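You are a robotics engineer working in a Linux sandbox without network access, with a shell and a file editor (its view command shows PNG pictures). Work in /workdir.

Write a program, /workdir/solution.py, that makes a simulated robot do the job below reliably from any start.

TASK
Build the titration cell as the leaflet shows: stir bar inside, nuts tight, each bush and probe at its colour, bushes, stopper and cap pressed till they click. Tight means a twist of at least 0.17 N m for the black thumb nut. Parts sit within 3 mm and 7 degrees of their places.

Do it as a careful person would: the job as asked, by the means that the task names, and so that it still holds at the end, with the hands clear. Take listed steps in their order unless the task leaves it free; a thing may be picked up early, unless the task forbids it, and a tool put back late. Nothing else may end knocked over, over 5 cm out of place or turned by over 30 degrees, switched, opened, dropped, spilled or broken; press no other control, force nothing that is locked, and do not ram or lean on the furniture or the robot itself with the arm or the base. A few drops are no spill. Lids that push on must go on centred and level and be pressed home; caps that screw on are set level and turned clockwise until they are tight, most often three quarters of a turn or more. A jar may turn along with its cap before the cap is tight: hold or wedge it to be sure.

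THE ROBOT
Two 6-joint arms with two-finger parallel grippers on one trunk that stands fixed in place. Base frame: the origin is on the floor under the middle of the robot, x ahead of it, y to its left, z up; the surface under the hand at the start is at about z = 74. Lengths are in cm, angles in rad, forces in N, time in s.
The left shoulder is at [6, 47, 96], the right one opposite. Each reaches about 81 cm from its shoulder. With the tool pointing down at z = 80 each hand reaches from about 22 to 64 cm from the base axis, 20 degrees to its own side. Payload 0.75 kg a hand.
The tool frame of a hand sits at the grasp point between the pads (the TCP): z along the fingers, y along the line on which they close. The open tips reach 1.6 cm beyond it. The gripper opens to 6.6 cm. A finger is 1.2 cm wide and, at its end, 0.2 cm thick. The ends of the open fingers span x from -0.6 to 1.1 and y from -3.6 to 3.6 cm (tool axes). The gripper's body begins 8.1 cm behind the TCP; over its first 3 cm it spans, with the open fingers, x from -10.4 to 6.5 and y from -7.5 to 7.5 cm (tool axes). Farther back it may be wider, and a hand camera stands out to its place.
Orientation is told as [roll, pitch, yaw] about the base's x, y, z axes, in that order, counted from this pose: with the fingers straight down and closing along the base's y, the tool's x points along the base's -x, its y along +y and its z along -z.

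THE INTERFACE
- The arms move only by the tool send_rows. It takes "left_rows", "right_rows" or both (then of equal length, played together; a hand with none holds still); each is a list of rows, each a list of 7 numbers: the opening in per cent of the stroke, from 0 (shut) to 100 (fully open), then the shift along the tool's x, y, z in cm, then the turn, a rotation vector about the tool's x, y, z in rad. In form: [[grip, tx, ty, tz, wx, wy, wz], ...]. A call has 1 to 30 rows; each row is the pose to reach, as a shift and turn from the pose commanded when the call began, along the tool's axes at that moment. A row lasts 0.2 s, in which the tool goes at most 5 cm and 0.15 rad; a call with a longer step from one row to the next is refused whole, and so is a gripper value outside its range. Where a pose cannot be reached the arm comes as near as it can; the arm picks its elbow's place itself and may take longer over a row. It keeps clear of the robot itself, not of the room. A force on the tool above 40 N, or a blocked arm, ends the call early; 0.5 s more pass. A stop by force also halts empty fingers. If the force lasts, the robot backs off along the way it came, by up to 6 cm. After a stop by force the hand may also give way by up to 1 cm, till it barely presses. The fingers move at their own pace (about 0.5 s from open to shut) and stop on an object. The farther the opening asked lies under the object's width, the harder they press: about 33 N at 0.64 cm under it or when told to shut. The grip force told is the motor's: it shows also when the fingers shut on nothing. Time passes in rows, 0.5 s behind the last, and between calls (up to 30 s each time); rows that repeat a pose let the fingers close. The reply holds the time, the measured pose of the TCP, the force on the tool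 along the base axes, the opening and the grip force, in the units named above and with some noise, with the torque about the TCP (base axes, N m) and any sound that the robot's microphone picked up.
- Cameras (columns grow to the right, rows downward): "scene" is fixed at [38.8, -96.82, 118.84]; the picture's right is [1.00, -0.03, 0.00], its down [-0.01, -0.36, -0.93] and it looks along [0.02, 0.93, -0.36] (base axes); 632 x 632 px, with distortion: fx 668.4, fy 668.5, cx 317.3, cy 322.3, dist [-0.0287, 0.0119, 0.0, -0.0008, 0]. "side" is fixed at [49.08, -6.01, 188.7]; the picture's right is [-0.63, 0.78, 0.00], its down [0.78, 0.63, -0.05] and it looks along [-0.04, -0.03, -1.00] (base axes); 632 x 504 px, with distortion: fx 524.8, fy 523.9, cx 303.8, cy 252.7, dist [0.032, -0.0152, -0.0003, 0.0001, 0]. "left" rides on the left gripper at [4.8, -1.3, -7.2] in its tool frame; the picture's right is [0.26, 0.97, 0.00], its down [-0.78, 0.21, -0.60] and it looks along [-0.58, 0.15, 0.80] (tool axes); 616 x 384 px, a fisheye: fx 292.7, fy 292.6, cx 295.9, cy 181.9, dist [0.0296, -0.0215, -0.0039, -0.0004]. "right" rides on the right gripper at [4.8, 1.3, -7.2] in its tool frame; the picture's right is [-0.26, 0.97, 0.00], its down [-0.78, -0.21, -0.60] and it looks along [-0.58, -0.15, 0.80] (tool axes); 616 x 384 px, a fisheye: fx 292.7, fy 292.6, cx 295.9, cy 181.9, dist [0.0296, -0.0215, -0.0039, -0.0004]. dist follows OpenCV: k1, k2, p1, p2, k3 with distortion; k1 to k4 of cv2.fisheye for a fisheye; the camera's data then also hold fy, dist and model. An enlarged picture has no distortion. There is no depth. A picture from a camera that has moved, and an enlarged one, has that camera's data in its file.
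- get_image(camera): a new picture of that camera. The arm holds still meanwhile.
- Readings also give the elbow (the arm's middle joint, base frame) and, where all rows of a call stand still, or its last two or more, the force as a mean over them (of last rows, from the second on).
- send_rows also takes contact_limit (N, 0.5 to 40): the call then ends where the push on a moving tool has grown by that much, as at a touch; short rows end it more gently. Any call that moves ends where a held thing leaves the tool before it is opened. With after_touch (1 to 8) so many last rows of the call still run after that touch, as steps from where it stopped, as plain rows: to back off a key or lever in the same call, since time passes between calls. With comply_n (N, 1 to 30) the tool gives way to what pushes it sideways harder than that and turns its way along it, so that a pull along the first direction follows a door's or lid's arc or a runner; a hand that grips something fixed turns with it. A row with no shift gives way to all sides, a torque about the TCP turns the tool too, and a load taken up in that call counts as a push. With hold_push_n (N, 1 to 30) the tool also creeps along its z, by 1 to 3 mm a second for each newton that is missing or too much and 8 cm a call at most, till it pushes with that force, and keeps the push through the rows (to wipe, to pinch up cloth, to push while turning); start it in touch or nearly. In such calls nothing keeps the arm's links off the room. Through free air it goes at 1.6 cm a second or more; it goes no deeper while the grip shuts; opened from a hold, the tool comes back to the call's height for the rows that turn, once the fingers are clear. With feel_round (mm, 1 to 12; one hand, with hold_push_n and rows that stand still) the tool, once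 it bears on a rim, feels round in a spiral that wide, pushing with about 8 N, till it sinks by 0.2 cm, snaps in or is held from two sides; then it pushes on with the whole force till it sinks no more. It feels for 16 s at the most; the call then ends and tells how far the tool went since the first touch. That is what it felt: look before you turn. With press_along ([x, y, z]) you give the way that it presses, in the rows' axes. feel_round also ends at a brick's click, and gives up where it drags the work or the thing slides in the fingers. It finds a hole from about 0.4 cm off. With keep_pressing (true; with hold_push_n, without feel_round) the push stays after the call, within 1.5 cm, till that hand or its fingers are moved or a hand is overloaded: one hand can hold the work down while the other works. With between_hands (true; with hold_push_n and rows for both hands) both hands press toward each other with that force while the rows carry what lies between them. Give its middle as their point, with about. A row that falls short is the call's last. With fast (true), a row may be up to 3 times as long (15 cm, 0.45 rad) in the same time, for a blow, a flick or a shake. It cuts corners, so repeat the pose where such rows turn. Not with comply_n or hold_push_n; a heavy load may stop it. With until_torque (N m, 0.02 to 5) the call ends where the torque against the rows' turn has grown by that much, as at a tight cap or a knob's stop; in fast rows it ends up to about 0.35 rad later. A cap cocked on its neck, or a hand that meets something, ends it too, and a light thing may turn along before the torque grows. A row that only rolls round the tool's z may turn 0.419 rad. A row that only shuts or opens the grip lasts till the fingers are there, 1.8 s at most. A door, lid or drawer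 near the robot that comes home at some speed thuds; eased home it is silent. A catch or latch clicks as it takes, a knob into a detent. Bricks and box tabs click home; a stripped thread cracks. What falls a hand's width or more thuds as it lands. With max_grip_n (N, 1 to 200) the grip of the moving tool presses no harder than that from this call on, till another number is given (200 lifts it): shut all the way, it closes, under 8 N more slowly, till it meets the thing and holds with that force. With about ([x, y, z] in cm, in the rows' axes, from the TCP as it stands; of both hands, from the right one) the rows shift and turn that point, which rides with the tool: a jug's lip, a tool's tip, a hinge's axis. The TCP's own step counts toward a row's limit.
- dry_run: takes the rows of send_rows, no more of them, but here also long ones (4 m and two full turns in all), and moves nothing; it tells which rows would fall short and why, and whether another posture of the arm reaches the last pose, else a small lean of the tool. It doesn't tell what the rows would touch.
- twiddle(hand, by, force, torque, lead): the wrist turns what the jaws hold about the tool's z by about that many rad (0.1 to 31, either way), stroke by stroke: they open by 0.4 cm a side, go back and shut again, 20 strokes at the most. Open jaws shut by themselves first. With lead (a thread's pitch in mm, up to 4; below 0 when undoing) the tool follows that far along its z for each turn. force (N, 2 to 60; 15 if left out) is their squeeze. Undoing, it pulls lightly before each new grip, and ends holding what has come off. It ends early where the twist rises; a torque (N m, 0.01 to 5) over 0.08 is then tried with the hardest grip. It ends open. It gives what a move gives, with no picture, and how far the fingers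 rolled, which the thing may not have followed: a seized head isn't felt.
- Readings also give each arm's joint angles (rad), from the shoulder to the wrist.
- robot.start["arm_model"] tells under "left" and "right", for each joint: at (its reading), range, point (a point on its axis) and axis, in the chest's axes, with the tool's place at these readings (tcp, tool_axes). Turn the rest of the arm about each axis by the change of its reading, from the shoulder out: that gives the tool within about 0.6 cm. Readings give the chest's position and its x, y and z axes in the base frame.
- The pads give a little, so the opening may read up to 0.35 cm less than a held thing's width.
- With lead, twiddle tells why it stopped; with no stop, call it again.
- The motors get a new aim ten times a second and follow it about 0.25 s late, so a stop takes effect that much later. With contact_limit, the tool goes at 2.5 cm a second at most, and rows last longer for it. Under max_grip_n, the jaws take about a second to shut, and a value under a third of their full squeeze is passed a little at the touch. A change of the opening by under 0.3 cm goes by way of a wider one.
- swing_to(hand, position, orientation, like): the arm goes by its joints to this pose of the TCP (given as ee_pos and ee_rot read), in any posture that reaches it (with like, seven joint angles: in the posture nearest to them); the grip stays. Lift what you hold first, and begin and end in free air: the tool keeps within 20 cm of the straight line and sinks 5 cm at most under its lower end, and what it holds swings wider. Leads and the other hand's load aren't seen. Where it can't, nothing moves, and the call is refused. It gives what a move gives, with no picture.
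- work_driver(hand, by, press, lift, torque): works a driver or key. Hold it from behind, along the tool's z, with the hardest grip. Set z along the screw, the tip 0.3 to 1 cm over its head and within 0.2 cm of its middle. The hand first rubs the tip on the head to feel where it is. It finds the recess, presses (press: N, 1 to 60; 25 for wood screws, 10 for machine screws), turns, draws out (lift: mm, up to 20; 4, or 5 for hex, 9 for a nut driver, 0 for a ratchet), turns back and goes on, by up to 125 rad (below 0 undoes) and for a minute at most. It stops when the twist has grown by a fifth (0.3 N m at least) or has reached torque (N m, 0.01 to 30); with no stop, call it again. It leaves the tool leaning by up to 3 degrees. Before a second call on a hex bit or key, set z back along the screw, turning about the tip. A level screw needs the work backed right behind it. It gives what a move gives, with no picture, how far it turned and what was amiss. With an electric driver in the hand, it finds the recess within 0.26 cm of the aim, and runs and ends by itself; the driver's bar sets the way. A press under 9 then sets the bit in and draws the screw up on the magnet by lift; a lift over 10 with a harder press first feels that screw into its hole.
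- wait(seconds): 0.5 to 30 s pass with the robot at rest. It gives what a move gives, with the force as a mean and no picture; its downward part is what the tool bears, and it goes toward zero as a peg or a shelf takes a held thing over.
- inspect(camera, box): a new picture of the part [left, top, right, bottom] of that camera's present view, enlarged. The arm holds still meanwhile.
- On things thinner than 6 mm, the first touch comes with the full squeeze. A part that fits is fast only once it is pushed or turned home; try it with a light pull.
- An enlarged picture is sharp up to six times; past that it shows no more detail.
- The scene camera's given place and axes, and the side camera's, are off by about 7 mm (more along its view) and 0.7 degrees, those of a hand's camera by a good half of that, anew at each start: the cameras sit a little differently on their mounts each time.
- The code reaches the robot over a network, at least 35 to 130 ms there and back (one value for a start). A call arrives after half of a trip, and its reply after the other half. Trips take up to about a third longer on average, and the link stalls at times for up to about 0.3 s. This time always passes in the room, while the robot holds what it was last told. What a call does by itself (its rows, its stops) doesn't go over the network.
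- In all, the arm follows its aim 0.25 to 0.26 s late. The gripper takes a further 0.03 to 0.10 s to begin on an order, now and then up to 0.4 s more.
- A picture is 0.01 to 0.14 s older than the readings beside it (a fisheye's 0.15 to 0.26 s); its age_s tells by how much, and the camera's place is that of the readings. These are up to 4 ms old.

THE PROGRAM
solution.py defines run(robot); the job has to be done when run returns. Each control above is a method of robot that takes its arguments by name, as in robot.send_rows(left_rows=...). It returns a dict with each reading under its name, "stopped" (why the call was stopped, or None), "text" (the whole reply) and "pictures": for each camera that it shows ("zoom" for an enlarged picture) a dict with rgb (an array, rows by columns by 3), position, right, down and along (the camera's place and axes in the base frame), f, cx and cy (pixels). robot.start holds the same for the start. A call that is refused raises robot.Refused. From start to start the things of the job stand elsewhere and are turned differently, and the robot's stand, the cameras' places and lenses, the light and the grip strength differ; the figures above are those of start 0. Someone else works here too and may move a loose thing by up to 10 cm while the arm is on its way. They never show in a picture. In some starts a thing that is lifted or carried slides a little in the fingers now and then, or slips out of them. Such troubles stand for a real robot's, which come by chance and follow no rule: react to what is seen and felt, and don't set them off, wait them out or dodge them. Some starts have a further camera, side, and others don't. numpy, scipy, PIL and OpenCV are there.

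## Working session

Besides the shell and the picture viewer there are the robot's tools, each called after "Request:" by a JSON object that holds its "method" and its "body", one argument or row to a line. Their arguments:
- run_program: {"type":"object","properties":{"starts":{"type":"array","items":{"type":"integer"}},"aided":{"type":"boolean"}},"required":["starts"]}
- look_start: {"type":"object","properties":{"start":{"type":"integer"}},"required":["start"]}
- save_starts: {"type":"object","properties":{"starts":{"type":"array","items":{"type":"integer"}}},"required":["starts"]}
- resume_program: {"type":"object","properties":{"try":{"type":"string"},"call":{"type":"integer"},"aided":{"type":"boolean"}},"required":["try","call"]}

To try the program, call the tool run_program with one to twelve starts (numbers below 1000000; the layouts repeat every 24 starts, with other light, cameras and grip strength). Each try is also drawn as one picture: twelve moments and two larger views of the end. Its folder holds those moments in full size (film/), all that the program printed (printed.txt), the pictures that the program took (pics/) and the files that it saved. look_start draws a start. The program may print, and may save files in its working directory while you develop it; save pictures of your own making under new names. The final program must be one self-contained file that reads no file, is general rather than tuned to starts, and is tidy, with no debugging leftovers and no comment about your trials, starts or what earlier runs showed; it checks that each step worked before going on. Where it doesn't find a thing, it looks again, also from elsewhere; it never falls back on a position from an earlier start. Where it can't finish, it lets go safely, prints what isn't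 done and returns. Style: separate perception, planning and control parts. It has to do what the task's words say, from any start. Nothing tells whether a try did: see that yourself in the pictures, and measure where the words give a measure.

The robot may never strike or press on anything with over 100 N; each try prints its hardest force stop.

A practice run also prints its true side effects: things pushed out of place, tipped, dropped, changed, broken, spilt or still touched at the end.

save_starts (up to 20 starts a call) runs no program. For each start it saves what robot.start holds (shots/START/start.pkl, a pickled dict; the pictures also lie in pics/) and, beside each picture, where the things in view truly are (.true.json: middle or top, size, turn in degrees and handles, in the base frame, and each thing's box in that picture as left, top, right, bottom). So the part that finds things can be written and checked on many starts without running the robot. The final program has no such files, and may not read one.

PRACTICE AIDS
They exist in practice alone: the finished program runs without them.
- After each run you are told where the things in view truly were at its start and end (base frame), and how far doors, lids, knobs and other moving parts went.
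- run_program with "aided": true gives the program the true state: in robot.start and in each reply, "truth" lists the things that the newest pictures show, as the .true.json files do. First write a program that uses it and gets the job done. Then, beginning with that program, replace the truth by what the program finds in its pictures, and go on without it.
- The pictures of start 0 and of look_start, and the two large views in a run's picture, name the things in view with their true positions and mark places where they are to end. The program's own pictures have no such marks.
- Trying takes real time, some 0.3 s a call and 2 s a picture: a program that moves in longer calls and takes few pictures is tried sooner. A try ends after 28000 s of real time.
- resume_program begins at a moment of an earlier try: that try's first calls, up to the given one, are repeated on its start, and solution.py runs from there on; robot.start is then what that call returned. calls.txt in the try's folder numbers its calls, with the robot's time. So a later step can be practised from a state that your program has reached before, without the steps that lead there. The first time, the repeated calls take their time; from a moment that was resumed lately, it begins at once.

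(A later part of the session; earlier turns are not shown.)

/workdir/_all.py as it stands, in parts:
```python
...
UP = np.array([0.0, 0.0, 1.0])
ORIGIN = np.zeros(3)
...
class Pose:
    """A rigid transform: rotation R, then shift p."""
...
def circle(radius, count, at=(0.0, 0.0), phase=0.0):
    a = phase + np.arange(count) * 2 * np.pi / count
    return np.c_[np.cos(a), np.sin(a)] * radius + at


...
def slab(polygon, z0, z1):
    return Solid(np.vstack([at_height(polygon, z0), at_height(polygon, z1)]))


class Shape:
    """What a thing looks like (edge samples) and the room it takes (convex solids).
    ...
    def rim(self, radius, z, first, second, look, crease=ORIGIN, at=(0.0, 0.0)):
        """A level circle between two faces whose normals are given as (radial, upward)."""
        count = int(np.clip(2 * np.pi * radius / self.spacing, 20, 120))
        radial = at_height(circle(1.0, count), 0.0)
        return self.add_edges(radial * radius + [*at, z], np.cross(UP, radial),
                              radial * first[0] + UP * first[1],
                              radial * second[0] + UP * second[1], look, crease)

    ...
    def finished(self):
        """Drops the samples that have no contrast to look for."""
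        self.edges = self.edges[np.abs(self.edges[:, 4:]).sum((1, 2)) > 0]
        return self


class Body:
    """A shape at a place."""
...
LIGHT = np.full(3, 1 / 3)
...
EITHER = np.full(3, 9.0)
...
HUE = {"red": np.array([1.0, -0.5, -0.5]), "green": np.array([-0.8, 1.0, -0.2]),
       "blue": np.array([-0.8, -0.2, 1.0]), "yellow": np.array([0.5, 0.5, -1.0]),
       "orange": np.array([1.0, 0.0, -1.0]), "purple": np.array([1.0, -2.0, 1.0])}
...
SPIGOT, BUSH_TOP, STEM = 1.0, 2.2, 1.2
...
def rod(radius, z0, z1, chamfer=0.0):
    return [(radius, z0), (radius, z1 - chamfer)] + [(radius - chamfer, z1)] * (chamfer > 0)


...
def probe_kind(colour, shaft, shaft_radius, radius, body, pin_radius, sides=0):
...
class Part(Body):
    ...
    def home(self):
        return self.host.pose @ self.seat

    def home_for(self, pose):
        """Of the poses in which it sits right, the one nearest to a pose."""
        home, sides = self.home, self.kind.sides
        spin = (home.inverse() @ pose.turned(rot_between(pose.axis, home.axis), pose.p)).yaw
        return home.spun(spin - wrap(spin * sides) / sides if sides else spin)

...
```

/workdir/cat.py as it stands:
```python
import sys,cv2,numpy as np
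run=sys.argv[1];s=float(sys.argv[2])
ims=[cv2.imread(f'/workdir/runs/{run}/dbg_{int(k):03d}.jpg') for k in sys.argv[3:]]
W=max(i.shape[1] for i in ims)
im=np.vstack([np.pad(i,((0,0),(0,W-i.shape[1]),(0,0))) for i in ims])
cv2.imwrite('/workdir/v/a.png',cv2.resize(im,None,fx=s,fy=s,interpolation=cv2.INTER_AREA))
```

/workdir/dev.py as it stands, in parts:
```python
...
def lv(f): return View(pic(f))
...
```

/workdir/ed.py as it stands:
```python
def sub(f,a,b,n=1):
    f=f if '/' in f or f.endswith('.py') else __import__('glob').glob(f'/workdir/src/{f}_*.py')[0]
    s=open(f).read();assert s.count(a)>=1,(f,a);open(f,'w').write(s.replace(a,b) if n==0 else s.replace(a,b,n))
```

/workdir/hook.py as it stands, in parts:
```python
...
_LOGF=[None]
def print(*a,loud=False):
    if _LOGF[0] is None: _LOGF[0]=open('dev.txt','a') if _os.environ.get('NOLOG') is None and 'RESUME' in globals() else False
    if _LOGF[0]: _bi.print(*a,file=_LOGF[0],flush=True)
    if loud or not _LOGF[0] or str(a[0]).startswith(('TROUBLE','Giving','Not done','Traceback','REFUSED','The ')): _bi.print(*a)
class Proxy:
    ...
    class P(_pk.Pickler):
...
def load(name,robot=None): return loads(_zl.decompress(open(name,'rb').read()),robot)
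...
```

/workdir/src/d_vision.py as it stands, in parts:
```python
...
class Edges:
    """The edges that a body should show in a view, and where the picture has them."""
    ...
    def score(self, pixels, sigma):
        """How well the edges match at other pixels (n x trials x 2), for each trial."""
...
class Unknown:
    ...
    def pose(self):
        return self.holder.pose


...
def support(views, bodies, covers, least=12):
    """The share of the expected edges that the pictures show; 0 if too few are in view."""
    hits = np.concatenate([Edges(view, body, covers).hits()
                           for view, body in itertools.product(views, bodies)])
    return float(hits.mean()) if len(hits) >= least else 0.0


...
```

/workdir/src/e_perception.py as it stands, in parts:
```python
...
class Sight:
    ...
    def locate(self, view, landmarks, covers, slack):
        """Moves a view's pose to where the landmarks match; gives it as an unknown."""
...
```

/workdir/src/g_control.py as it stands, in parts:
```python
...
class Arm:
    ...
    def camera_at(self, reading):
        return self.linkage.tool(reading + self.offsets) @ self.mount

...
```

```bash
cd /workdir; grep -v "enter h" runs/023_start0/dev.txt | sed 's/np.float64//g; s/\[.push_home.*//' | awk 'NR>12' | head -112 | cut -c1-130 | paste -sd';' | sed 's/;leg/\nleg/g; s/  */ /g'; grep -n -A14 "leg cap" runs/023_start0/dev.txt | head -24 | cut -c1-170
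```

```text
[101] t=132 cpu=37 lid
leg orange bush [('left', 20, (3.7))]; spot#5 orange bush 0.92; grip 1.84 [-0.009 0.113 -0.031 -0.004 0.004 -0.002]; gauge#6 orange bush [0.7 0.99 1. 0.98]; HEARD 120 snap send_rows ; gauge#7 orange bush [0.88 1. 1. 1. ]; at [-0. 0.02 -0.01 0.01 0.01] True 0;[125] t=159 cpu=39 orange bush
leg blue bush [('left', 42, (4.2))]; spot#8 blue bush 0.86; grip 1.77 [ 0.026 0.08 0.022 -0.005 -0.01 0.002]; gauge#9 blue bush [0.83 0.98 0.96 0.99]; HEARD 149 snap send_rows ['glide', 'track', 'send', '__call__']; gauge#10 blue bush [0.87 0.99 0.97 0.99]; at [ 0. -0. 0. -0. 0.] True 0;[155] t=195 cpu=43 blue bush
leg green bush [('right', 28, (4.3))]; spot#11 green bush 0.88; grip 1.83 [-0.053 0.023 0.039 -0.005 -0.013 -0.004]; gauge#12 green bush [0.75 0.96 0.96 0.96]; HEARD 182 snap send_rows ; gauge#13 green bush [0.83 0.96 0.95 0.97]; at [-0.01 -0. -0.01 0. 0.01] True 0;[187] t=230 cpu=47 green bush
leg yellow bush [('left', 28, (3.8))]; spot#14 yellow bush 0.89; grip 1.86 [-0.012 0.048 0.006 -0.003 -0.01 0.002]; gauge#15 yellow bush [0.82 0.97 0.94 0.99]; HEARD 211 snap send_rows ; gauge#16 yellow bush [0.88 0.97 0.94 0.99]; at [-0. 0. 0. 0. 0.] True 0;[216] t=260 cpu=50 yellow bush
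leg red bush [('right', 28, (4.0))]; spot#17 red bush 0.88; grip 1.85 [ 0.071 -0.066 -0.062 -0.003 0.004 -0. ]; gauge#18 red bush [0.78 0.92 0.9 0.94]; HEARD 245 snap send_rows ; gauge#19 red bush [0.88 0.93 0.93 0.94]; at [-0. 0. -0. 0. 0.] True 0;[250] t=299 cpu=55 red bush
leg stopper [('left', 28, (3.8))]; spot#20 stopper 0.63; grip 1.43 [-0.189 -0.127 0.022 0.01 -0. -0.002]; gauge#21 stopper [0.81 0.93 0.9 0.96]; HEARD 277 snap send_rows ; gauge#22 stopper [0.88 0.93 0.9 0.95]; at [ 0.03 0.03 -0.22 0.01 -0.01] True 0;[282] t=338 cpu=60 stopper
leg orange probe [('right', 35, (3.9))]; spot#23 orange probe 0.93; grip 1.44 [ 0.027 -0.071 0.101 0.006 -0.002 0.003]; gauge#24 orange probe [0.74 0.88 0.87 0.89]; HEARD 313 pop send_rows ['glide', 'track', 'send', '__call__']; HEARD 314 snap send_rows ; gauge#25 orange probe [0.85 0.83 0.83 0.83]; at [ 0.04 0.01 -0.01 -0. 0. ] True 0;[319] t=380 cpu=65 orange probe
leg blue probe [('right', 35, (3.9))]; spot#26 blue probe 0.96; grip 1.34 [-0.067 -0.042 -0.088 -0.006 0.001 -0.005]; gauge#27 blue probe [0.89 0.82 0.75 0.85]; gauge#28 blue probe [0.78 0.85 0.84 0.85]; at [ 0.01 0.03 0.2 -0. 0. ] False 0; grip 1.33 [-0.058 -0.074 0.036 0.003 -0.011 0. ]; gauge#29 blue probe [0.77 0.84 0.82 0.85]; at [ 0.02 0.03 0.17 -0. 0. ] True 0;[360] t=438 cpu=73 blue probe
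leg green probe [('right', 28, (3.8))]; spot#30 green probe 1.0; grip 1.25 [ 0.062 0.093 -0.065 -0.01 0.004 0.002]; gauge#31 green probe [0.89 0.82 0.83 0.82]; gauge#32 green probe [0.92 0.84 0.86 0.83]; at [-0.02 0.05 -0. -0. 0. ] True 0;[388] t=478 cpu=80 green probe
leg yellow probe [('right', 28, (3.7))]; spot#33 yellow probe 1.0; grip 1.23 [ 0.089 -0.064 -0.035 0.001 0.003 0.008]; gauge#34 yellow probe [0.64 0.8 0.81 0.8 ]; gauge#35 yellow probe [0.98 0.82 0.81 0.83]; at [ 0.04 0.07 -0.01 0. -0. ] True 0;[420] t=521 cpu=87 yellow probe
leg red probe [('right', 20, (3.7))]; spot#36 red probe 1.0; grip 1.26 [-0.031 -0.099 -0.079 0. 0.003 0.003]; gauge#37 red probe [0.87 0.8 0.82 0.78]; gauge#38 red probe [0.84 0.82 0.85 0.8 ]; at [ 0.03 0.01 -0.04 -0. 0. ] True 0;[452] t=566 cpu=95 red probe
leg cap [('right', 42, (3.8))]; spot#39 cap 0.99; grip 2.08 [ 0.046 -0.118 0.112 0.005 0. 0.008]; gauge#40 cap [0.77 0.79 0.82 0.76]; HEARD 479 pop send_rows ['glide', 'track', 'send', '__call__']; HEARD 480 snap send_rows ; HEARD 481 snap send_rows ; HEARD 482 pop send_rows ['release', 'press', 'send', '__call__']; HEARD 483 snap send_rows ['release', 'open_to', 'send', '__call__']; gauge#41 cap [0.97 0.74 0.75 0.73]; at [-0.01 -0.01 0.22 0. 0.01] False 0; grip 2.08 [ 0.04 0.006 0.147 -0.004 -0.002 0.008]; HEARD 490 pop send_rows ; gauge#42 cap [0.99 0.7 0.69 0.71]; at [-0.06 0.01 0.33 0. 0.01] False -1; grip 2.05 [ 0.038 -0.055 -0.09 0.002 0.012 -0.001]; HEARD 511 pop, pop send_rows ['release', 'open_to', 'send', '__call__']; gauge#43 cap [0.98 0.63 0.7 0.58]; at [-0.01 0. 0.32 -0.01 0.01] False -3;TROUBLE the cap is not in its seat
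leg cap [('left', 28, (3.6))]; spot#44 cap 0.93; grip 2.08 [-0.034 -0.03 -0.001 -0.003 0.006 0.006]
163:leg cap [('right', 42, np.float64(3.8))]
164-  spot#39 cap 0.99
165-   grip 2.08 [ 0.046 -0.118  0.112  0.005  0.     0.008]
166-  gauge#40 cap [0.77 0.79 0.82 0.76]
167-  enter h 0.65 [-0.04  0.01  0.12  0.08  0.  ] F [-0.5 -1.4  2.7] T [-0.06  0.21 -0.06] w 2.08
168-  HEARD 479 pop send_rows ['glide', 'track', 'send', '__call__']
169-  enter h 0.38 [-0.09 -0.07 -0.22  0.16 -0.  ] F [4.4 5.7 7.7] T [-0.25  0.16  0.11] w 2.08
170-  HEARD 480 snap send_rows ['push_home', 'press', 'send', '__call__']
171-  enter h 0.38 [-0.1  -0.09 -0.19  0.28 -0.  ] F [-3.1 -5.6  6.6] T [ 0.22  0.   -0.04] w 2.08
172-  HEARD 481 snap send_rows ['push_home', 'press', 'send', '__call__']
173-  enter h 0.30 [-0.04 -0.07 -0.14  0.31 -0.  ] F [ 3.8  3.8 11.8] T [-0.16  0.35 -0.05] w 2.08
174-  HEARD 482 pop send_rows ['release', 'press', 'send', '__call__']
175-  HEARD 483 snap send_rows ['release', 'open_to', 'send', '__call__']
176-  gauge#41 cap [0.97 0.74 0.75 0.73]
177-  at [-0.01 -0.01  0.22  0.    0.01] False 0
--
197:leg cap [('left', 28, np.float64(3.6))]
198-  spot#44 cap 0.93
199-   grip 2.08 [-0.034 -0.03  -0.001 -0.003  0.006  0.006]
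200-  gauge#45 cap [0.96 0.61 0.6  0.63]
201-  enter h 0.54 [ 0.12 -0.04 -0.48 -0.26 -0.  ] F [-9.9 10.2 -1.6] T [-0.18 -0.24 -0.06] w 2.08
202-  HEARD 539 snap send_rows ['glide', 'track', 'send', '__call__']
203-  enter h 0.26 [ 0.04  0.07 -0.11  0.04 -0.  ] F [ 1.6 -0.4  6.6] T [0.17 0.32 0.05] w 2.08
204-  enter h 0.23 [-0.05  0.09  0.23  0.09  0.  ] F [0.2 0.6 9.4] T [0.11 0.08 0.02] w 2.08
```

```bash
cd /workdir; python3 - <<'E'
import json
t=json.load(open('shots/0/pics/000_scene.true.json')) if __import__('os').path.exists('shots/0/pics/000_scene.true.json') else None
import glob
f=glob.glob('shots/0/**/*.true.json',recursive=True);print(f)
for x in json.load(open([g for g in f if 'scene' in g][0])) if not isinstance(json.load(open(f[0])),dict) else json.load(open([g for g in f if 'scene' in g][0])).get('things'): print({k:v for k,v in x.items() if k not in('box',)})
E
python3 cat.py 023_start0 0.8 22 27 28
```

```text
['shots/0/pics/000_side.true.json', 'shots/0/pics/000_scene.true.json', 'shots/0/pics/000_right.true.json', 'shots/0/pics/000_left.true.json']
{'name': 'long stir bar', 'centre': [27.4, 15.9, 74.5], 'size': [3.4, 0.9, 0.9], 'yaw': 41.0, 'tilt': 0, 'foot_top_z': [74.0, 74.9]}
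{'name': 'cell lid', 'centre': [54.6, 26.5, 75.5], 'size': [18.2, 10.8, 3.0], 'yaw': -7.0, 'tilt': 0, 'foot_top_z': [74.0, 77.0]}
{'name': 'blue electrode', 'centre': [53.4, -27.3, 79.8], 'size': [1.5, 1.5, 10.4], 'yaw': -107.0, 'tilt': 0, 'foot_top_z': [74.6, 85.0]}
{'name': 'yellow temperature probe', 'centre': [49.4, -23.4, 79.4], 'size': [1.4, 1.4, 9.6], 'yaw': -107.0, 'tilt': 0, 'foot_top_z': [74.6, 84.2]}
{'name': 'red dosing tip', 'centre': [47.9, -28.2, 79.6], 'size': [1.4, 1.4, 9.2], 'yaw': -107.0, 'tilt': 0, 'foot_top_z': [75.0, 84.2]}
{'name': 'green gas frit', 'centre': [54.9, -22.5, 79.4], 'size': [1.4, 1.4, 9.6], 'yaw': -107.0, 'tilt': 0, 'foot_top_z': [74.6, 84.2]}
{'name': 'orange drying tube', 'centre': [51.9, -32.1, 81.3], 'size': [1.6, 1.6, 7.4], 'yaw': -107.0, 'tilt': 0, 'foot_top_z': [77.6, 85.0]}
{'name': 'black thumb nut', 'centre': [34.1, 28.2, 74.7], 'size': [2.5, 2.5, 1.5], 'yaw': -102.0, 'tilt': 0, 'foot_top_z': [74.0, 75.5]}
{'name': 'black thumb nut', 'centre': [31.6, 21.1, 74.7], 'size': [2.5, 2.5, 1.5], 'yaw': 143.0, 'tilt': 0, 'foot_top_z': [74.0, 75.5]}
{'name': 'blue port bush', 'centre': [36.2, 17.4, 75.1], 'size': [2.0, 1.9, 2.2], 'yaw': -122.0, 'tilt': 0, 'foot_top_z': [74.0, 76.2]}
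{'name': 'yellow port bush', 'centre': [49.1, 15.7, 75.1], 'size': [2.0, 1.9, 2.2], 'yaw': -141.0, 'tilt': 0, 'foot_top_z': [74.0, 76.2]}
{'name': 'red port bush', 'centre': [46.8, -13.2, 75.1], 'size': [2.0, 1.9, 2.2], 'yaw': 161.0, 'tilt': 0, 'foot_top_z': [74.0, 76.2]}
{'name': 'green port bush', 'centre': [59.0, -39.7, 75.1], 'size': [2.0, 1.9, 2.2], 'yaw': -51.0, 'tilt': 0, 'foot_top_z': [74.0, 76.2]}
{'name': 'orange port bush', 'centre': [33.2, 4.5, 75.1], 'size': [2.0, 1.9, 2.2], 'yaw': -75.0, 'tilt': 0, 'foot_top_z': [74.0, 76.2]}
{'name': 'orange drying tube cap', 'centre': [39.1, -24.1, 74.6], 'size': [2.2, 2.2, 1.3], 'yaw': 71.0, 'tilt': 0, 'foot_top_z': [74.0, 75.3]}
{'name': 'purple stopper', 'centre': [37.3, -9.4, 75.5], 'size': [1.6, 1.6, 3.0], 'yaw': 72.0, 'tilt': 0, 'foot_top_z': [74.0, 77.0]}
```

View /workdir/v/a.png

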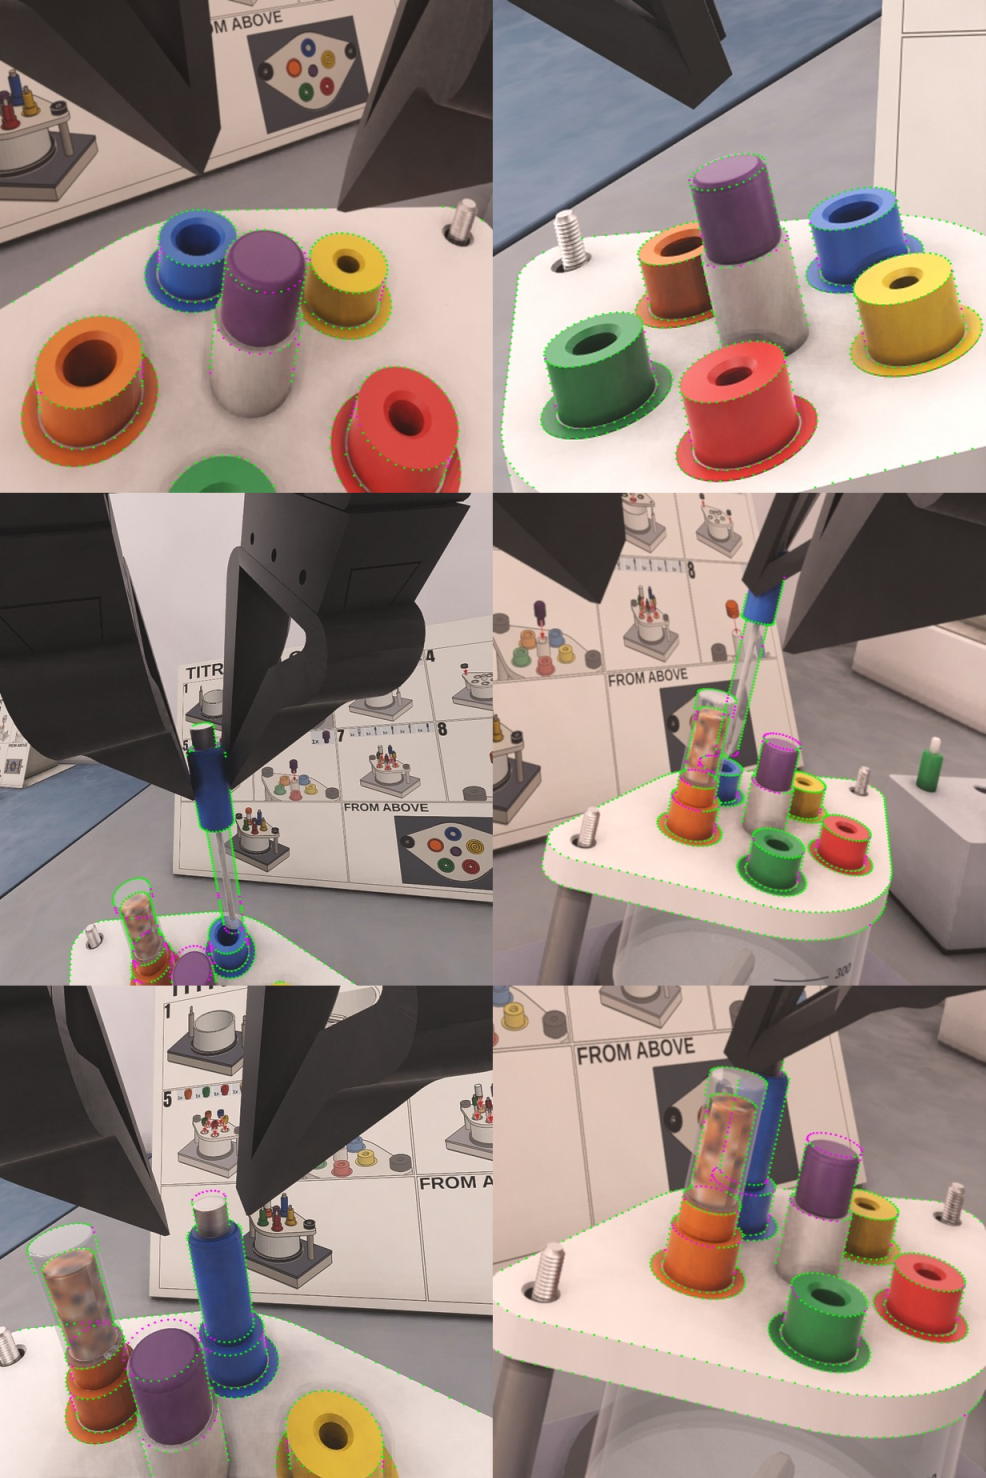

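```bash
cd /workdir; export OMP_NUM_THREADS=1; cat > t30.py <<'E'
from dev import *
def views_of(R,job,which):
    L=pickle.load(open(R+'/log.pkl','rb'));arms={a.side:a for a in job.arms}
    ins=[e for e in L if e['name']=='inspect'];files=sorted(glob.glob(R+'/pics/*_zoom.png'),key=lambda f:int(os.path.basename(f).split('_')[0]))
    out=[]
    for e,f in zip(ins,files):
        if which(e):
            a=arms[e['kw']['camera']];v=lv(f);v.pose=a.camera_at(e['before'][a.side][1]);v.n=e['n'];out.append(v)
    return out
def rim_scan(views,pose,covers,look,rs,zs,first=(0,1),second=(1,0),crease=ORIGIN):
    best=[]
    for r in rs:
        for z in zs:
            b=Body('x',Shape(0.1).rim(r,z,first,second,look,crease).finished(),pose);b.shape.solids=[slab(circle(0.01,4),-50,-49)]
            s=0;n=0
            for v in views:
                e=Edges(v,b,covers)
                if len(e): s+=e.score(e.pixels[:,None],0.8)[0];n+=len(e)
            best.append((s/max(n,1),r,z,n))
    best.sort(reverse=True);return np.round(best[:3],2).tolist()
if __name__=='__main__':
  for R,st,rng in (('runs/023_start0',452,(330,452)),):
    job=load(f'{R}/state_{st:04d}.bin');W=job.world;P={p.name:p for p in W.parts}
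    vs=views_of(R,job,lambda e:rng[0]<e['n']<=rng[1] and 'gauge' in e['where'])
    lm=[p for p in W.parts if p.name=='lid' or 'bush' in p.name]
    ok=[]
    for v in vs:
        job.sight.locate(v,lm,lm,1.0);s=support([v],lm,lm)
        if s>0.7: ok.append(v)
    print(len(ok),[v.n for v in ok])
    pickle.dump([(v.n,v.pose.p,v.pose.R) for v in ok],open('v/t30.pkl','wb'))
    def scan(name,after,look,rs,zs,**k): 
        p=P[name];print(name,rim_scan([v for v in ok if v.n>after],Pose(p.home.p*[1,1,0]+UP*P['lid'].pose.p[2]),[],look,rs,zs,**k))
    A=np.arange
    scan('stopper',0,EITHER,A(.6,.9,.03),A(4.3,4.9,.03),crease=LIGHT)
    scan('stopper',0,HUE['purple'],A(.7,.9,.03),A(2.8,3.3,.03),first=(1,0),second=(0,-1))
    scan('blue probe',355,EITHER,A(.3,.55,.03),A(6.0,6.7,.03),crease=LIGHT)
    scan('blue probe',355,HUE['blue'],A(.55,.85,.03),A(5.1,5.9,.03),crease=LIGHT)
    scan('orange probe',0,EITHER,A(.7,.9,.03),A(6.1,6.7,.03),crease=LIGHT)
    scan('orange probe',0,HUE['orange'],A(.7,.9,.03),A(2.7,3.4,.03),crease=LIGHT)
    scan('green probe',385,EITHER,A(.2,.45,.03),A(5.3,5.9,.03),crease=LIGHT)
    scan('green probe',385,HUE['green'],A(.5,.8,.03),A(4.3,4.9,.03),crease=LIGHT)
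E
python3 t30.py; python3 cat.py 023_start0 0.8 20 41 43
```

```text
14 [331, 332, 350, 351, 359, 360, 374, 375, 387, 388, 401, 420, 433, 452]
stopper [[0.58, 0.66, 4.63, 535.0], [0.57, 0.66, 4.6, 535.0], [0.54, 0.63, 4.63, 519.0]]
stopper [[0.45, 0.79, 3.04, 315.0], [0.42, 0.76, 3.01, 294.0], [0.42, 0.82, 3.04, 321.0]]
blue probe [[0.35, 0.42, 6.39, 249.0], [0.35, 0.39, 6.39, 231.0], [0.33, 0.45, 6.39, 276.0]]
blue probe [[0.07, 0.76, 5.55, 458.0], [0.06, 0.73, 5.55, 435.0], [0.05, 0.79, 5.55, 472.0]]
orange probe [[0.59, 0.76, 6.4, 640.0], [0.58, 0.79, 6.4, 670.0], [0.55, 0.73, 6.4, 619.0]]
orange probe [[0.09, 0.7, 3.15, 585.0], [0.09, 0.7, 3.18, 585.0], [0.07, 0.82, 2.94, 689.0]]
green probe [[0.28, 0.2, 5.54, 114.0], [0.28, 0.23, 5.54, 114.0], [0.27, 0.2, 5.57, 114.0]]
green probe [[0.24, 0.68, 4.51, 241.0], [0.24, 0.56, 4.6, 204.0], [0.23, 0.71, 4.51, 262.0]]
```

View /workdir/v/a.png

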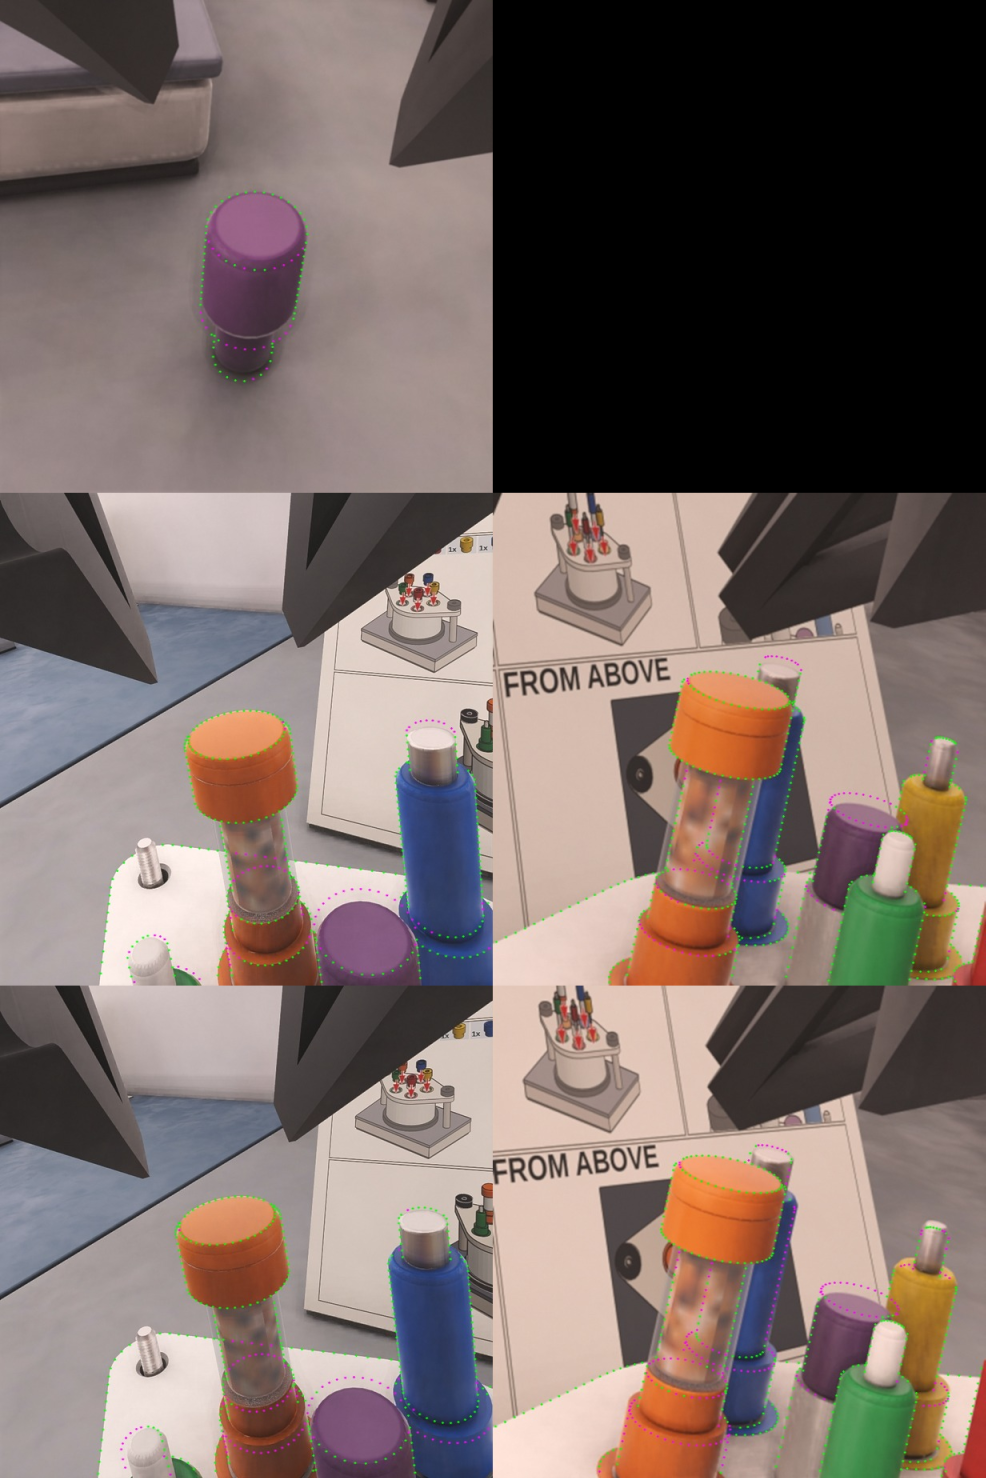

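```bash
cd /workdir; export OMP_NUM_THREADS=1; cat > e2.py <<'E'
from ed import sub
sub('b','SPIGOT, BUSH_TOP, STEM = 1.0, 2.2, 1.2','SPIGOT, BUSH_TOP, STEM = 1.0, 2.2, 1.4')
sub('b','''(rod(0.79, STEM, 2.96), HUE["purple"])),
               "purple", (STEM + 0.7, 2.9)''','''(rod(0.79, STEM, 3.0, 0.13), HUE["purple"])),
               "purple", (STEM + 0.55, 2.9)''')
sub('b','(0.45, 1.3), 2.2, 1.0, clicks=True)','(0.45, 1.3), 2.2, 0.8, clicks=True)')
sub('b','def probe_kind(colour, shaft, shaft_radius, radius, body, pin_radius, sides=0):','def probe_kind(colour, shaft, shaft_radius, radius, body, pin, pin_radius, sides=0):')
sub('b','rod(pin_radius, top, top + 1.0, 0.07)','rod(pin_radius, top, top + pin, 0.07)')
sub('b','''probe_kind("blue", 6.2, 0.5, 0.75, 3.2, 0.45)''','''probe_kind("blue", 6.2, 0.5, 0.75, 3.4, 0.8, 0.45)''')
sub('b','0.7, 2.4, 0.3','0.7, 2.4, 1.0, 0.3',0)
sub('h','part.pose = part.home_for(part.pose) if part.kind.clicks else part.pose','part.pose = part.pose if part.host is self.world.cell else part.home_for(part.pose)')
E
python3 e2.py; cat t15.py; time python3 t15.py "range(24)" 2>&1 | cut -c1-260
```

```text
from dev import *
import tab,time
C={**pickle.load(open('cells0.pkl','rb')),**pickle.load(open('cells1.pkl','rb'))};C[15]=np.array([48,10,74.])
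NAME={'long stir bar':'stir bar','cell lid':'lid','blue electrode':'blue probe','yellow temperature probe':'yellow probe','red dosing tip':'red probe','green gas frit':'green probe','orange drying tube':'orange probe','orange drying tube cap':'cap','purple stopper':'stopper'}
class R:
    Refused=Exception
def true_job(i):
    R.start=pickle.load(open(f'shots/{i}/start.pkl','rb'));j=Job(R);w=j.world
    w.cell.pose=Pose([round((C[i][0]-3)/5)*5+3,round(C[i][1]/5)*5,74]);P={p.name:p for p in w.parts};nuts=['left thumb nut','right thumb nut']
    for t in tab.truth(i):
        n=nuts.pop(0) if 'nut' in t['name'] else NAME.get(t['name'],t['name'].replace('port ',''));p=P[n]
        pose=Pose(R=rot_z(np.radians(t['yaw'])+(np.pi/2 if n=='lid' else 0)))@list(p.kind.rests.values())[0]
        p.pose=pose.shifted((t['centre']-p.at(pose).middle)*[1,1,0]+UP*74)
    for p in w.parts:
        if p.pose is None: p.pose=Pose(w.cell.pose.p+[-18,-8*(1+w.parts.index(p)%3),0])@list(p.kind.rests.values())[0];print('unseen',p.name)
    w.fixtures=[rack_around([p.pose.p[:2] for p in w.parts if 'probe' in p.name]),Body('block',BLOCK,Pose(w.cell.pose.p+[-15,-17,0]))]
    w.ground=slab(outline(np.vstack([b.pose(b.shape.hull.corners) for b in w.bodies])[:,:2]),0,148)
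    for a in j.arms: a.reading=j.planner.watching(a)
    return j
def show(l): return f"{l.arm.side[0].upper()}{np.degrees(np.pi-l.pick.tilt):.0f}"
if __name__=='__main__':
  for i in eval(sys.argv[1]):
    j=true_job(i);out=[];t0=time.time()
    for step in j.world.steps:
        for p in sorted(step,key=lambda p:-flat_distance(p.home.p,j.arms[1].linkage.shoulder)):
            t=time.time();legs=j.planner.route(p);n=''.join(x[0] for x in p.name.split())
            out.append(n+':'+('NONE' if not legs else '+'.join(map(show,legs))+f'={sum(l.cost-LEG_COST for l in legs):.1f}')+(f'({time.time()-t:.0f}s)' if time.time()-t>2 else ''))
            p.pose=p.home if p.kind is not BAR else Pose(p.home.p)@BAR.rests['lying']
    print(i,j.world.cell.pose.p[:2],' '.join(out),round(time.time()-t0),flush=True)
Traceback (most recent call last):
  File "/workdir/t15.py", line 29, in <module>
    print(i,j.world.cell.pose.p[:2],' '.join(out),round(time.time()-t0),flush=True)
    ~~~~~^^^^^^^^^^^^^^^^^^^^^^^^^^^^^^^^^^^^^^^^^^^^^^^^^^^^^^^^^^^^^^^^^^^^^^^^^^
TypeError: print() got an unexpected keyword argument 'flush'
real	0m4.445s
user	0m4.003s
sys	0m0.417s
```

```bash
cd /workdir; export OMP_NUM_THREADS=1; sed -i 's/^def print(\*a,loud=False):/def print(*a,loud=False,**k):/; s/: _bi.print(\*a)$/: _bi.print(*a,**k)/' hook.py; (python3 t15.py "range(12)" > v/r0.txt 2>&1 &) ; python3 t15.py "range(12,24)" > v/r1.txt 2>&1; sleep 20; cat v/r0.txt v/r1.txt | cut -c1-330
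```

```text
0 [48.  0.] sb:L20=2.1(3s) l:L28=-0.1 ltn:L35=-0.2 rtn:L42=0.2 ob:L20=-0.3 bb:L42=0.2 gb:R28=0.2 yb:L28=-0.2 rb:R28=0.0 s:L28=-0.1 op:R35=-0.1 bp:R35=-0.2 gp:R28=-0.2 yp:R28=-0.4 rp:R20=-0.3 c:R42=-0.2 4
1 [58. -5.] sb:NONE l:L48=1.1 ltn:L42=0.1 rtn:L20+R28=-0.7 ob:L48=0.7 bb:L20+R42=-0.2 gb:R42=0.2 yb:R35=-0.1 rb:R20=-0.1 s:R35=0.1 op:R42=-0.2 bp:R42=0.1 gp:R35=-0.3 yp:R35=-0.4 rp:R28=-0.4 c:R42=-0.2 2
2 [53. -5.] sb:R20=2.9 l:L28+L48=1.5 ltn:L42=-0.1 rtn:R28=-0.4 ob:R28=-0.3 bb:L54=2.8 gb:R20=-0.0 yb:R42=0.0 rb:R20=-0.3 s:R28=-0.3 op:R35=-0.3 bp:R35=-0.3 gp:R28=-0.2 yp:R28=-0.4 rp:R28=-0.4 c:R42=-0.1 2
3 [48. -5.] sb:L28=3.9 l:L28+L35=-0.1 ltn:L35=0.2 rtn:L48=1.9 ob:L28=-0.3 bb:L42=0.7 gb:R20=-0.1 yb:L42=-0.0 rb:R28=0.6 s:R20=-0.3 op:R28=-0.4 bp:R28=-0.4 gp:R28=-0.4 yp:R28=-0.4 rp:R28=-0.4 c:R42=-0.2 3
4 [53. -5.] sb:L10=4.6 l:L42=0.2 ltn:L42=-0.2 rtn:R28=-0.4 ob:R28=-0.2 bb:L54=2.8 gb:R20=0.0 yb:L48=0.8 rb:R20=-0.3 s:R42=-0.1 op:R35=-0.4 bp:R35=-0.4 gp:R28=-0.4 yp:R28=-0.4 rp:R28=-0.3 c:R42=-0.2 2
5 [58.  0.] sb:NONE l:L48=1.1 ltn:L42=-0.2 rtn:R35=-0.3 ob:L35=0.4 bb:L42=1.7 gb:R48=0.4 yb:L48=1.5 rb:R28=-0.1 s:L42=-0.0 op:R54=0.9 bp:R54=0.8 gp:R42=0.1 yp:R42=0.2 rp:R35=-0.2 c:R48=0.9 2
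6 [ 48. -10.] sb:R10=1.2 l:L42=0.3 ltn:L28=0.3 rtn:R28=-0.3 ob:R28=-0.1 bb:L20+R28=-0.7 gb:R20=0.0 yb:R28=-0.3 rb:R20=-0.2 s:R10=-0.1 op:R28=-0.4 bp:R28=-0.4 gp:R28=-0.4 yp:R28=-0.4 rp:R28=-0.3 c:R42=-0.2 1
7 [48.  0.] sb:L20=1.7 l:L28=-0.4 ltn:L20=-0.2 rtn:R28=-0.4 ob:L20=-0.3 bb:L42=0.1 gb:R42=0.1 yb:L28=0.0 rb:R20=-0.3 s:L28=-0.0 op:R35=-0.2 bp:R35=-0.3 gp:R28=-0.4 yp:R28=-0.4 rp:R28=-0.4 c:R42=-0.2 2
8 [ 48. -10.] sb:R10=1.2 l:L48=0.4 ltn:L35=-0.0 rtn:R35=-0.3 ob:R20=-0.2 bb:R54=2.9 gb:R10=0.2 yb:R28=-0.2 rb:R20=-0.2 s:R20=-0.2 op:R28=-0.4 bp:R28=-0.4 gp:R28=-0.4 yp:R20=-0.3 rp:R20=-0.3 c:R35=-0.3 2
9 [53.  0.] sb:R35=2.7 l:L35=-0.2 ltn:L20=-0.2 rtn:L48=1.1 ob:L28=-0.2 bb:L42=-0.0 gb:R35=0.2 yb:R28=-0.3 rb:R28=-0.4 s:L35=-0.4 op:R42=0.0 bp:R42=-0.0 gp:R35=-0.3 yp:R35=-0.4 rp:R28=-0.4 c:R42=0.3 2
10 [ 48. -10.] sb:R10=1.4 l:L42=0.4 ltn:R42=0.4 rtn:R20=-0.3 ob:R28=-0.4 bb:L20+R28=-0.7 gb:R10=0.2 yb:R28=-0.3 rb:R28=0.4 s:R20=-0.2 op:R28=-0.4 bp:R28=-0.4 gp:R28=-0.2 yp:R28=-0.4 rp:R28=-0.3 c:R20=0.3 2
11 [ 48. -10.] sb:R10=1.2 l:L20+L42=0.2 ltn:R35=-0.3 rtn:R28=-0.4 ob:R28=-0.3 bb:L48+R35=-0.3 gb:R20=0.1 yb:R28=-0.3 rb:R20=-0.3 s:R20=-0.3 op:R28=-0.4 bp:R28=-0.4 gp:R28=-0.4 yp:R20=-0.2 rp:R28=-0.3 c:R20=0.3 2
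12 [53.  0.] sb:L0=3.0(4s) l:L35=-0.1 ltn:L42=-0.2 rtn:R35=0.4 ob:L28=-0.2 bb:L42=0.2 gb:R35=0.2 yb:L48=0.4 rb:R28=-0.3 s:R35=-0.2 op:R42=-0.1 bp:R42=-0.2 gp:R35=-0.3 yp:R35=-0.4 rp:R28=-0.4 c:R48=0.6 5
13 [48.  0.] sb:L28=2.3 l:L28=-0.4 ltn:L20=0.3 rtn:L42=-0.2 ob:L20=-0.3 bb:L42=0.1 gb:R42=0.1 yb:R20=-0.2 rb:R20=-0.3 s:L28=-0.2 op:R35=-0.2 bp:R35=-0.3 gp:R28=-0.2 yp:R28=-0.4 rp:R28=-0.4 c:R42=-0.2 2
14 [ 53. -10.] sb:R10=1.3 l:L28+L48=1.6 ltn:R35=-0.4 rtn:R28=-0.4 ob:R20=-0.3 bb:R48=0.6 gb:R35=-0.1 yb:R28=-0.3 rb:R20=-0.3 s:R35=-0.0 op:R28=-0.4 bp:R28=-0.4 gp:R28=-0.2 yp:R28=-0.4 rp:R28=-0.4 c:R35=-0.3 2
15 [48. 10.] sb:L10=1.1 l:L20=0.3 ltn:L0=0.4 rtn:L20=0.2 ob:L20=-0.2 bb:L35=0.1 gb:R48=0.7 yb:L42=-0.0 rb:R35=-0.1 s:L28=-0.4 op:R54=1.0 bp:R54=0.8 gp:R48=0.9 yp:R42=-0.1 rp:R35=-0.1 c:R54=1.9 3
16 [ 53. -10.] sb:R20=1.4 l:L54=1.1 ltn:L42=0.3 rtn:R35=-0.4 ob:L48=1.2 bb:R42=0.0 gb:R20=-0.2 yb:L20+R28=-0.7 rb:R20=-0.3 s:R20=-0.3 op:R28=-0.4 bp:R28=-0.3 gp:R28=-0.4 yp:R28=-0.4 rp:R28=-0.3 c:R42=-0.2 2
17 [48. -5.] sb:R20=2.2 l:L20+L35=-0.0 ltn:R35=-0.3 rtn:L48=2.0 ob:R28=-0.3 bb:L48=0.4 gb:R20=-0.1 yb:R28=-0.3 rb:R20=-0.3 s:R42=-0.2 op:R28=-0.4 bp:R28=-0.4 gp:R28=-0.4 yp:R28=-0.4 rp:R28=-0.3 c:R42=-0.2 3
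18 [ 43. -10.] sb:R10=1.9 l:L35=0.1 ltn:R35=0.2 rtn:R20=-0.3 ob:L28=-0.2 bb:L42=0.5 gb:R10=0.4 yb:L42=0.7 rb:R20=0.6 s:R10=0.0 op:R28=-0.3 bp:R28=-0.4 gp:R28=-0.2 yp:R20=-0.3 rp:R20=-0.3 c:R20=0.6 4
19 [ 48. -10.] sb:R10=0.9 l:L42=0.3 ltn:R35=-0.4 rtn:R20=-0.3 ob:R28=-0.4 bb:R42=0.1 gb:R20=-0.2 yb:R42=0.1 rb:R20=-0.2 s:R20=0.1 op:R28=-0.4 bp:R28=-0.4 gp:R28=-0.4 yp:R28=-0.4 rp:R28=-0.4 c:R20=-0.1 1
20 [53. -5.] sb:NONE l:L42=0.2 ltn:L42=-0.2 rtn:L20+R28=-0.7 ob:R35=-0.3 bb:R35=-0.3 gb:R20=0.1 yb:L48=1.3 rb:R20=-0.3 s:R42=0.1 op:R35=-0.3 bp:R35=-0.3 gp:R28=-0.4 yp:R28=-0.4 rp:R28=-0.4 c:R42=-0.0 2
21 [48.  0.] sb:L20=1.9 l:L28=0.4 ltn:L35=-0.2 rtn:L42=0.0 ob:L20=-0.3 bb:L28=0.0 gb:R28=0.4 yb:L42=-0.2 rb:L28=-0.2 s:L28=-0.4 op:R35=-0.2 bp:R35=-0.2 gp:R28=-0.2 yp:R28=-0.4 rp:R28=-0.3 c:R42=-0.2 2
22 [48.  0.] sb:L20=1.9 l:L28=-0.3 ltn:L10=-0.1 rtn:L42=0.2 ob:L20=-0.3 bb:R42=0.1 gb:R28=0.1 yb:L42=-0.1 rb:R20=-0.1 s:L28=-0.3 op:R35=-0.3 bp:R35=-0.3 gp:R28=-0.4 yp:R28=-0.4 rp:R28=-0.4 c:R42=-0.2 2
23 [43.  0.] sb:L10=2.0 l:L10=0.7 ltn:L20=0.4 rtn:L42=-0.1 ob:R28=-0.0 bb:L35=-0.0 gb:R20=-0.0 yb:R28=-0.3 rb:R20=-0.3 s:L28=-0.3 op:R28=-0.4 bp:R28=-0.4 gp:R28=-0.4 yp:R28=-0.4 rp:R28=-0.3 c:R20=0.8 3
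```

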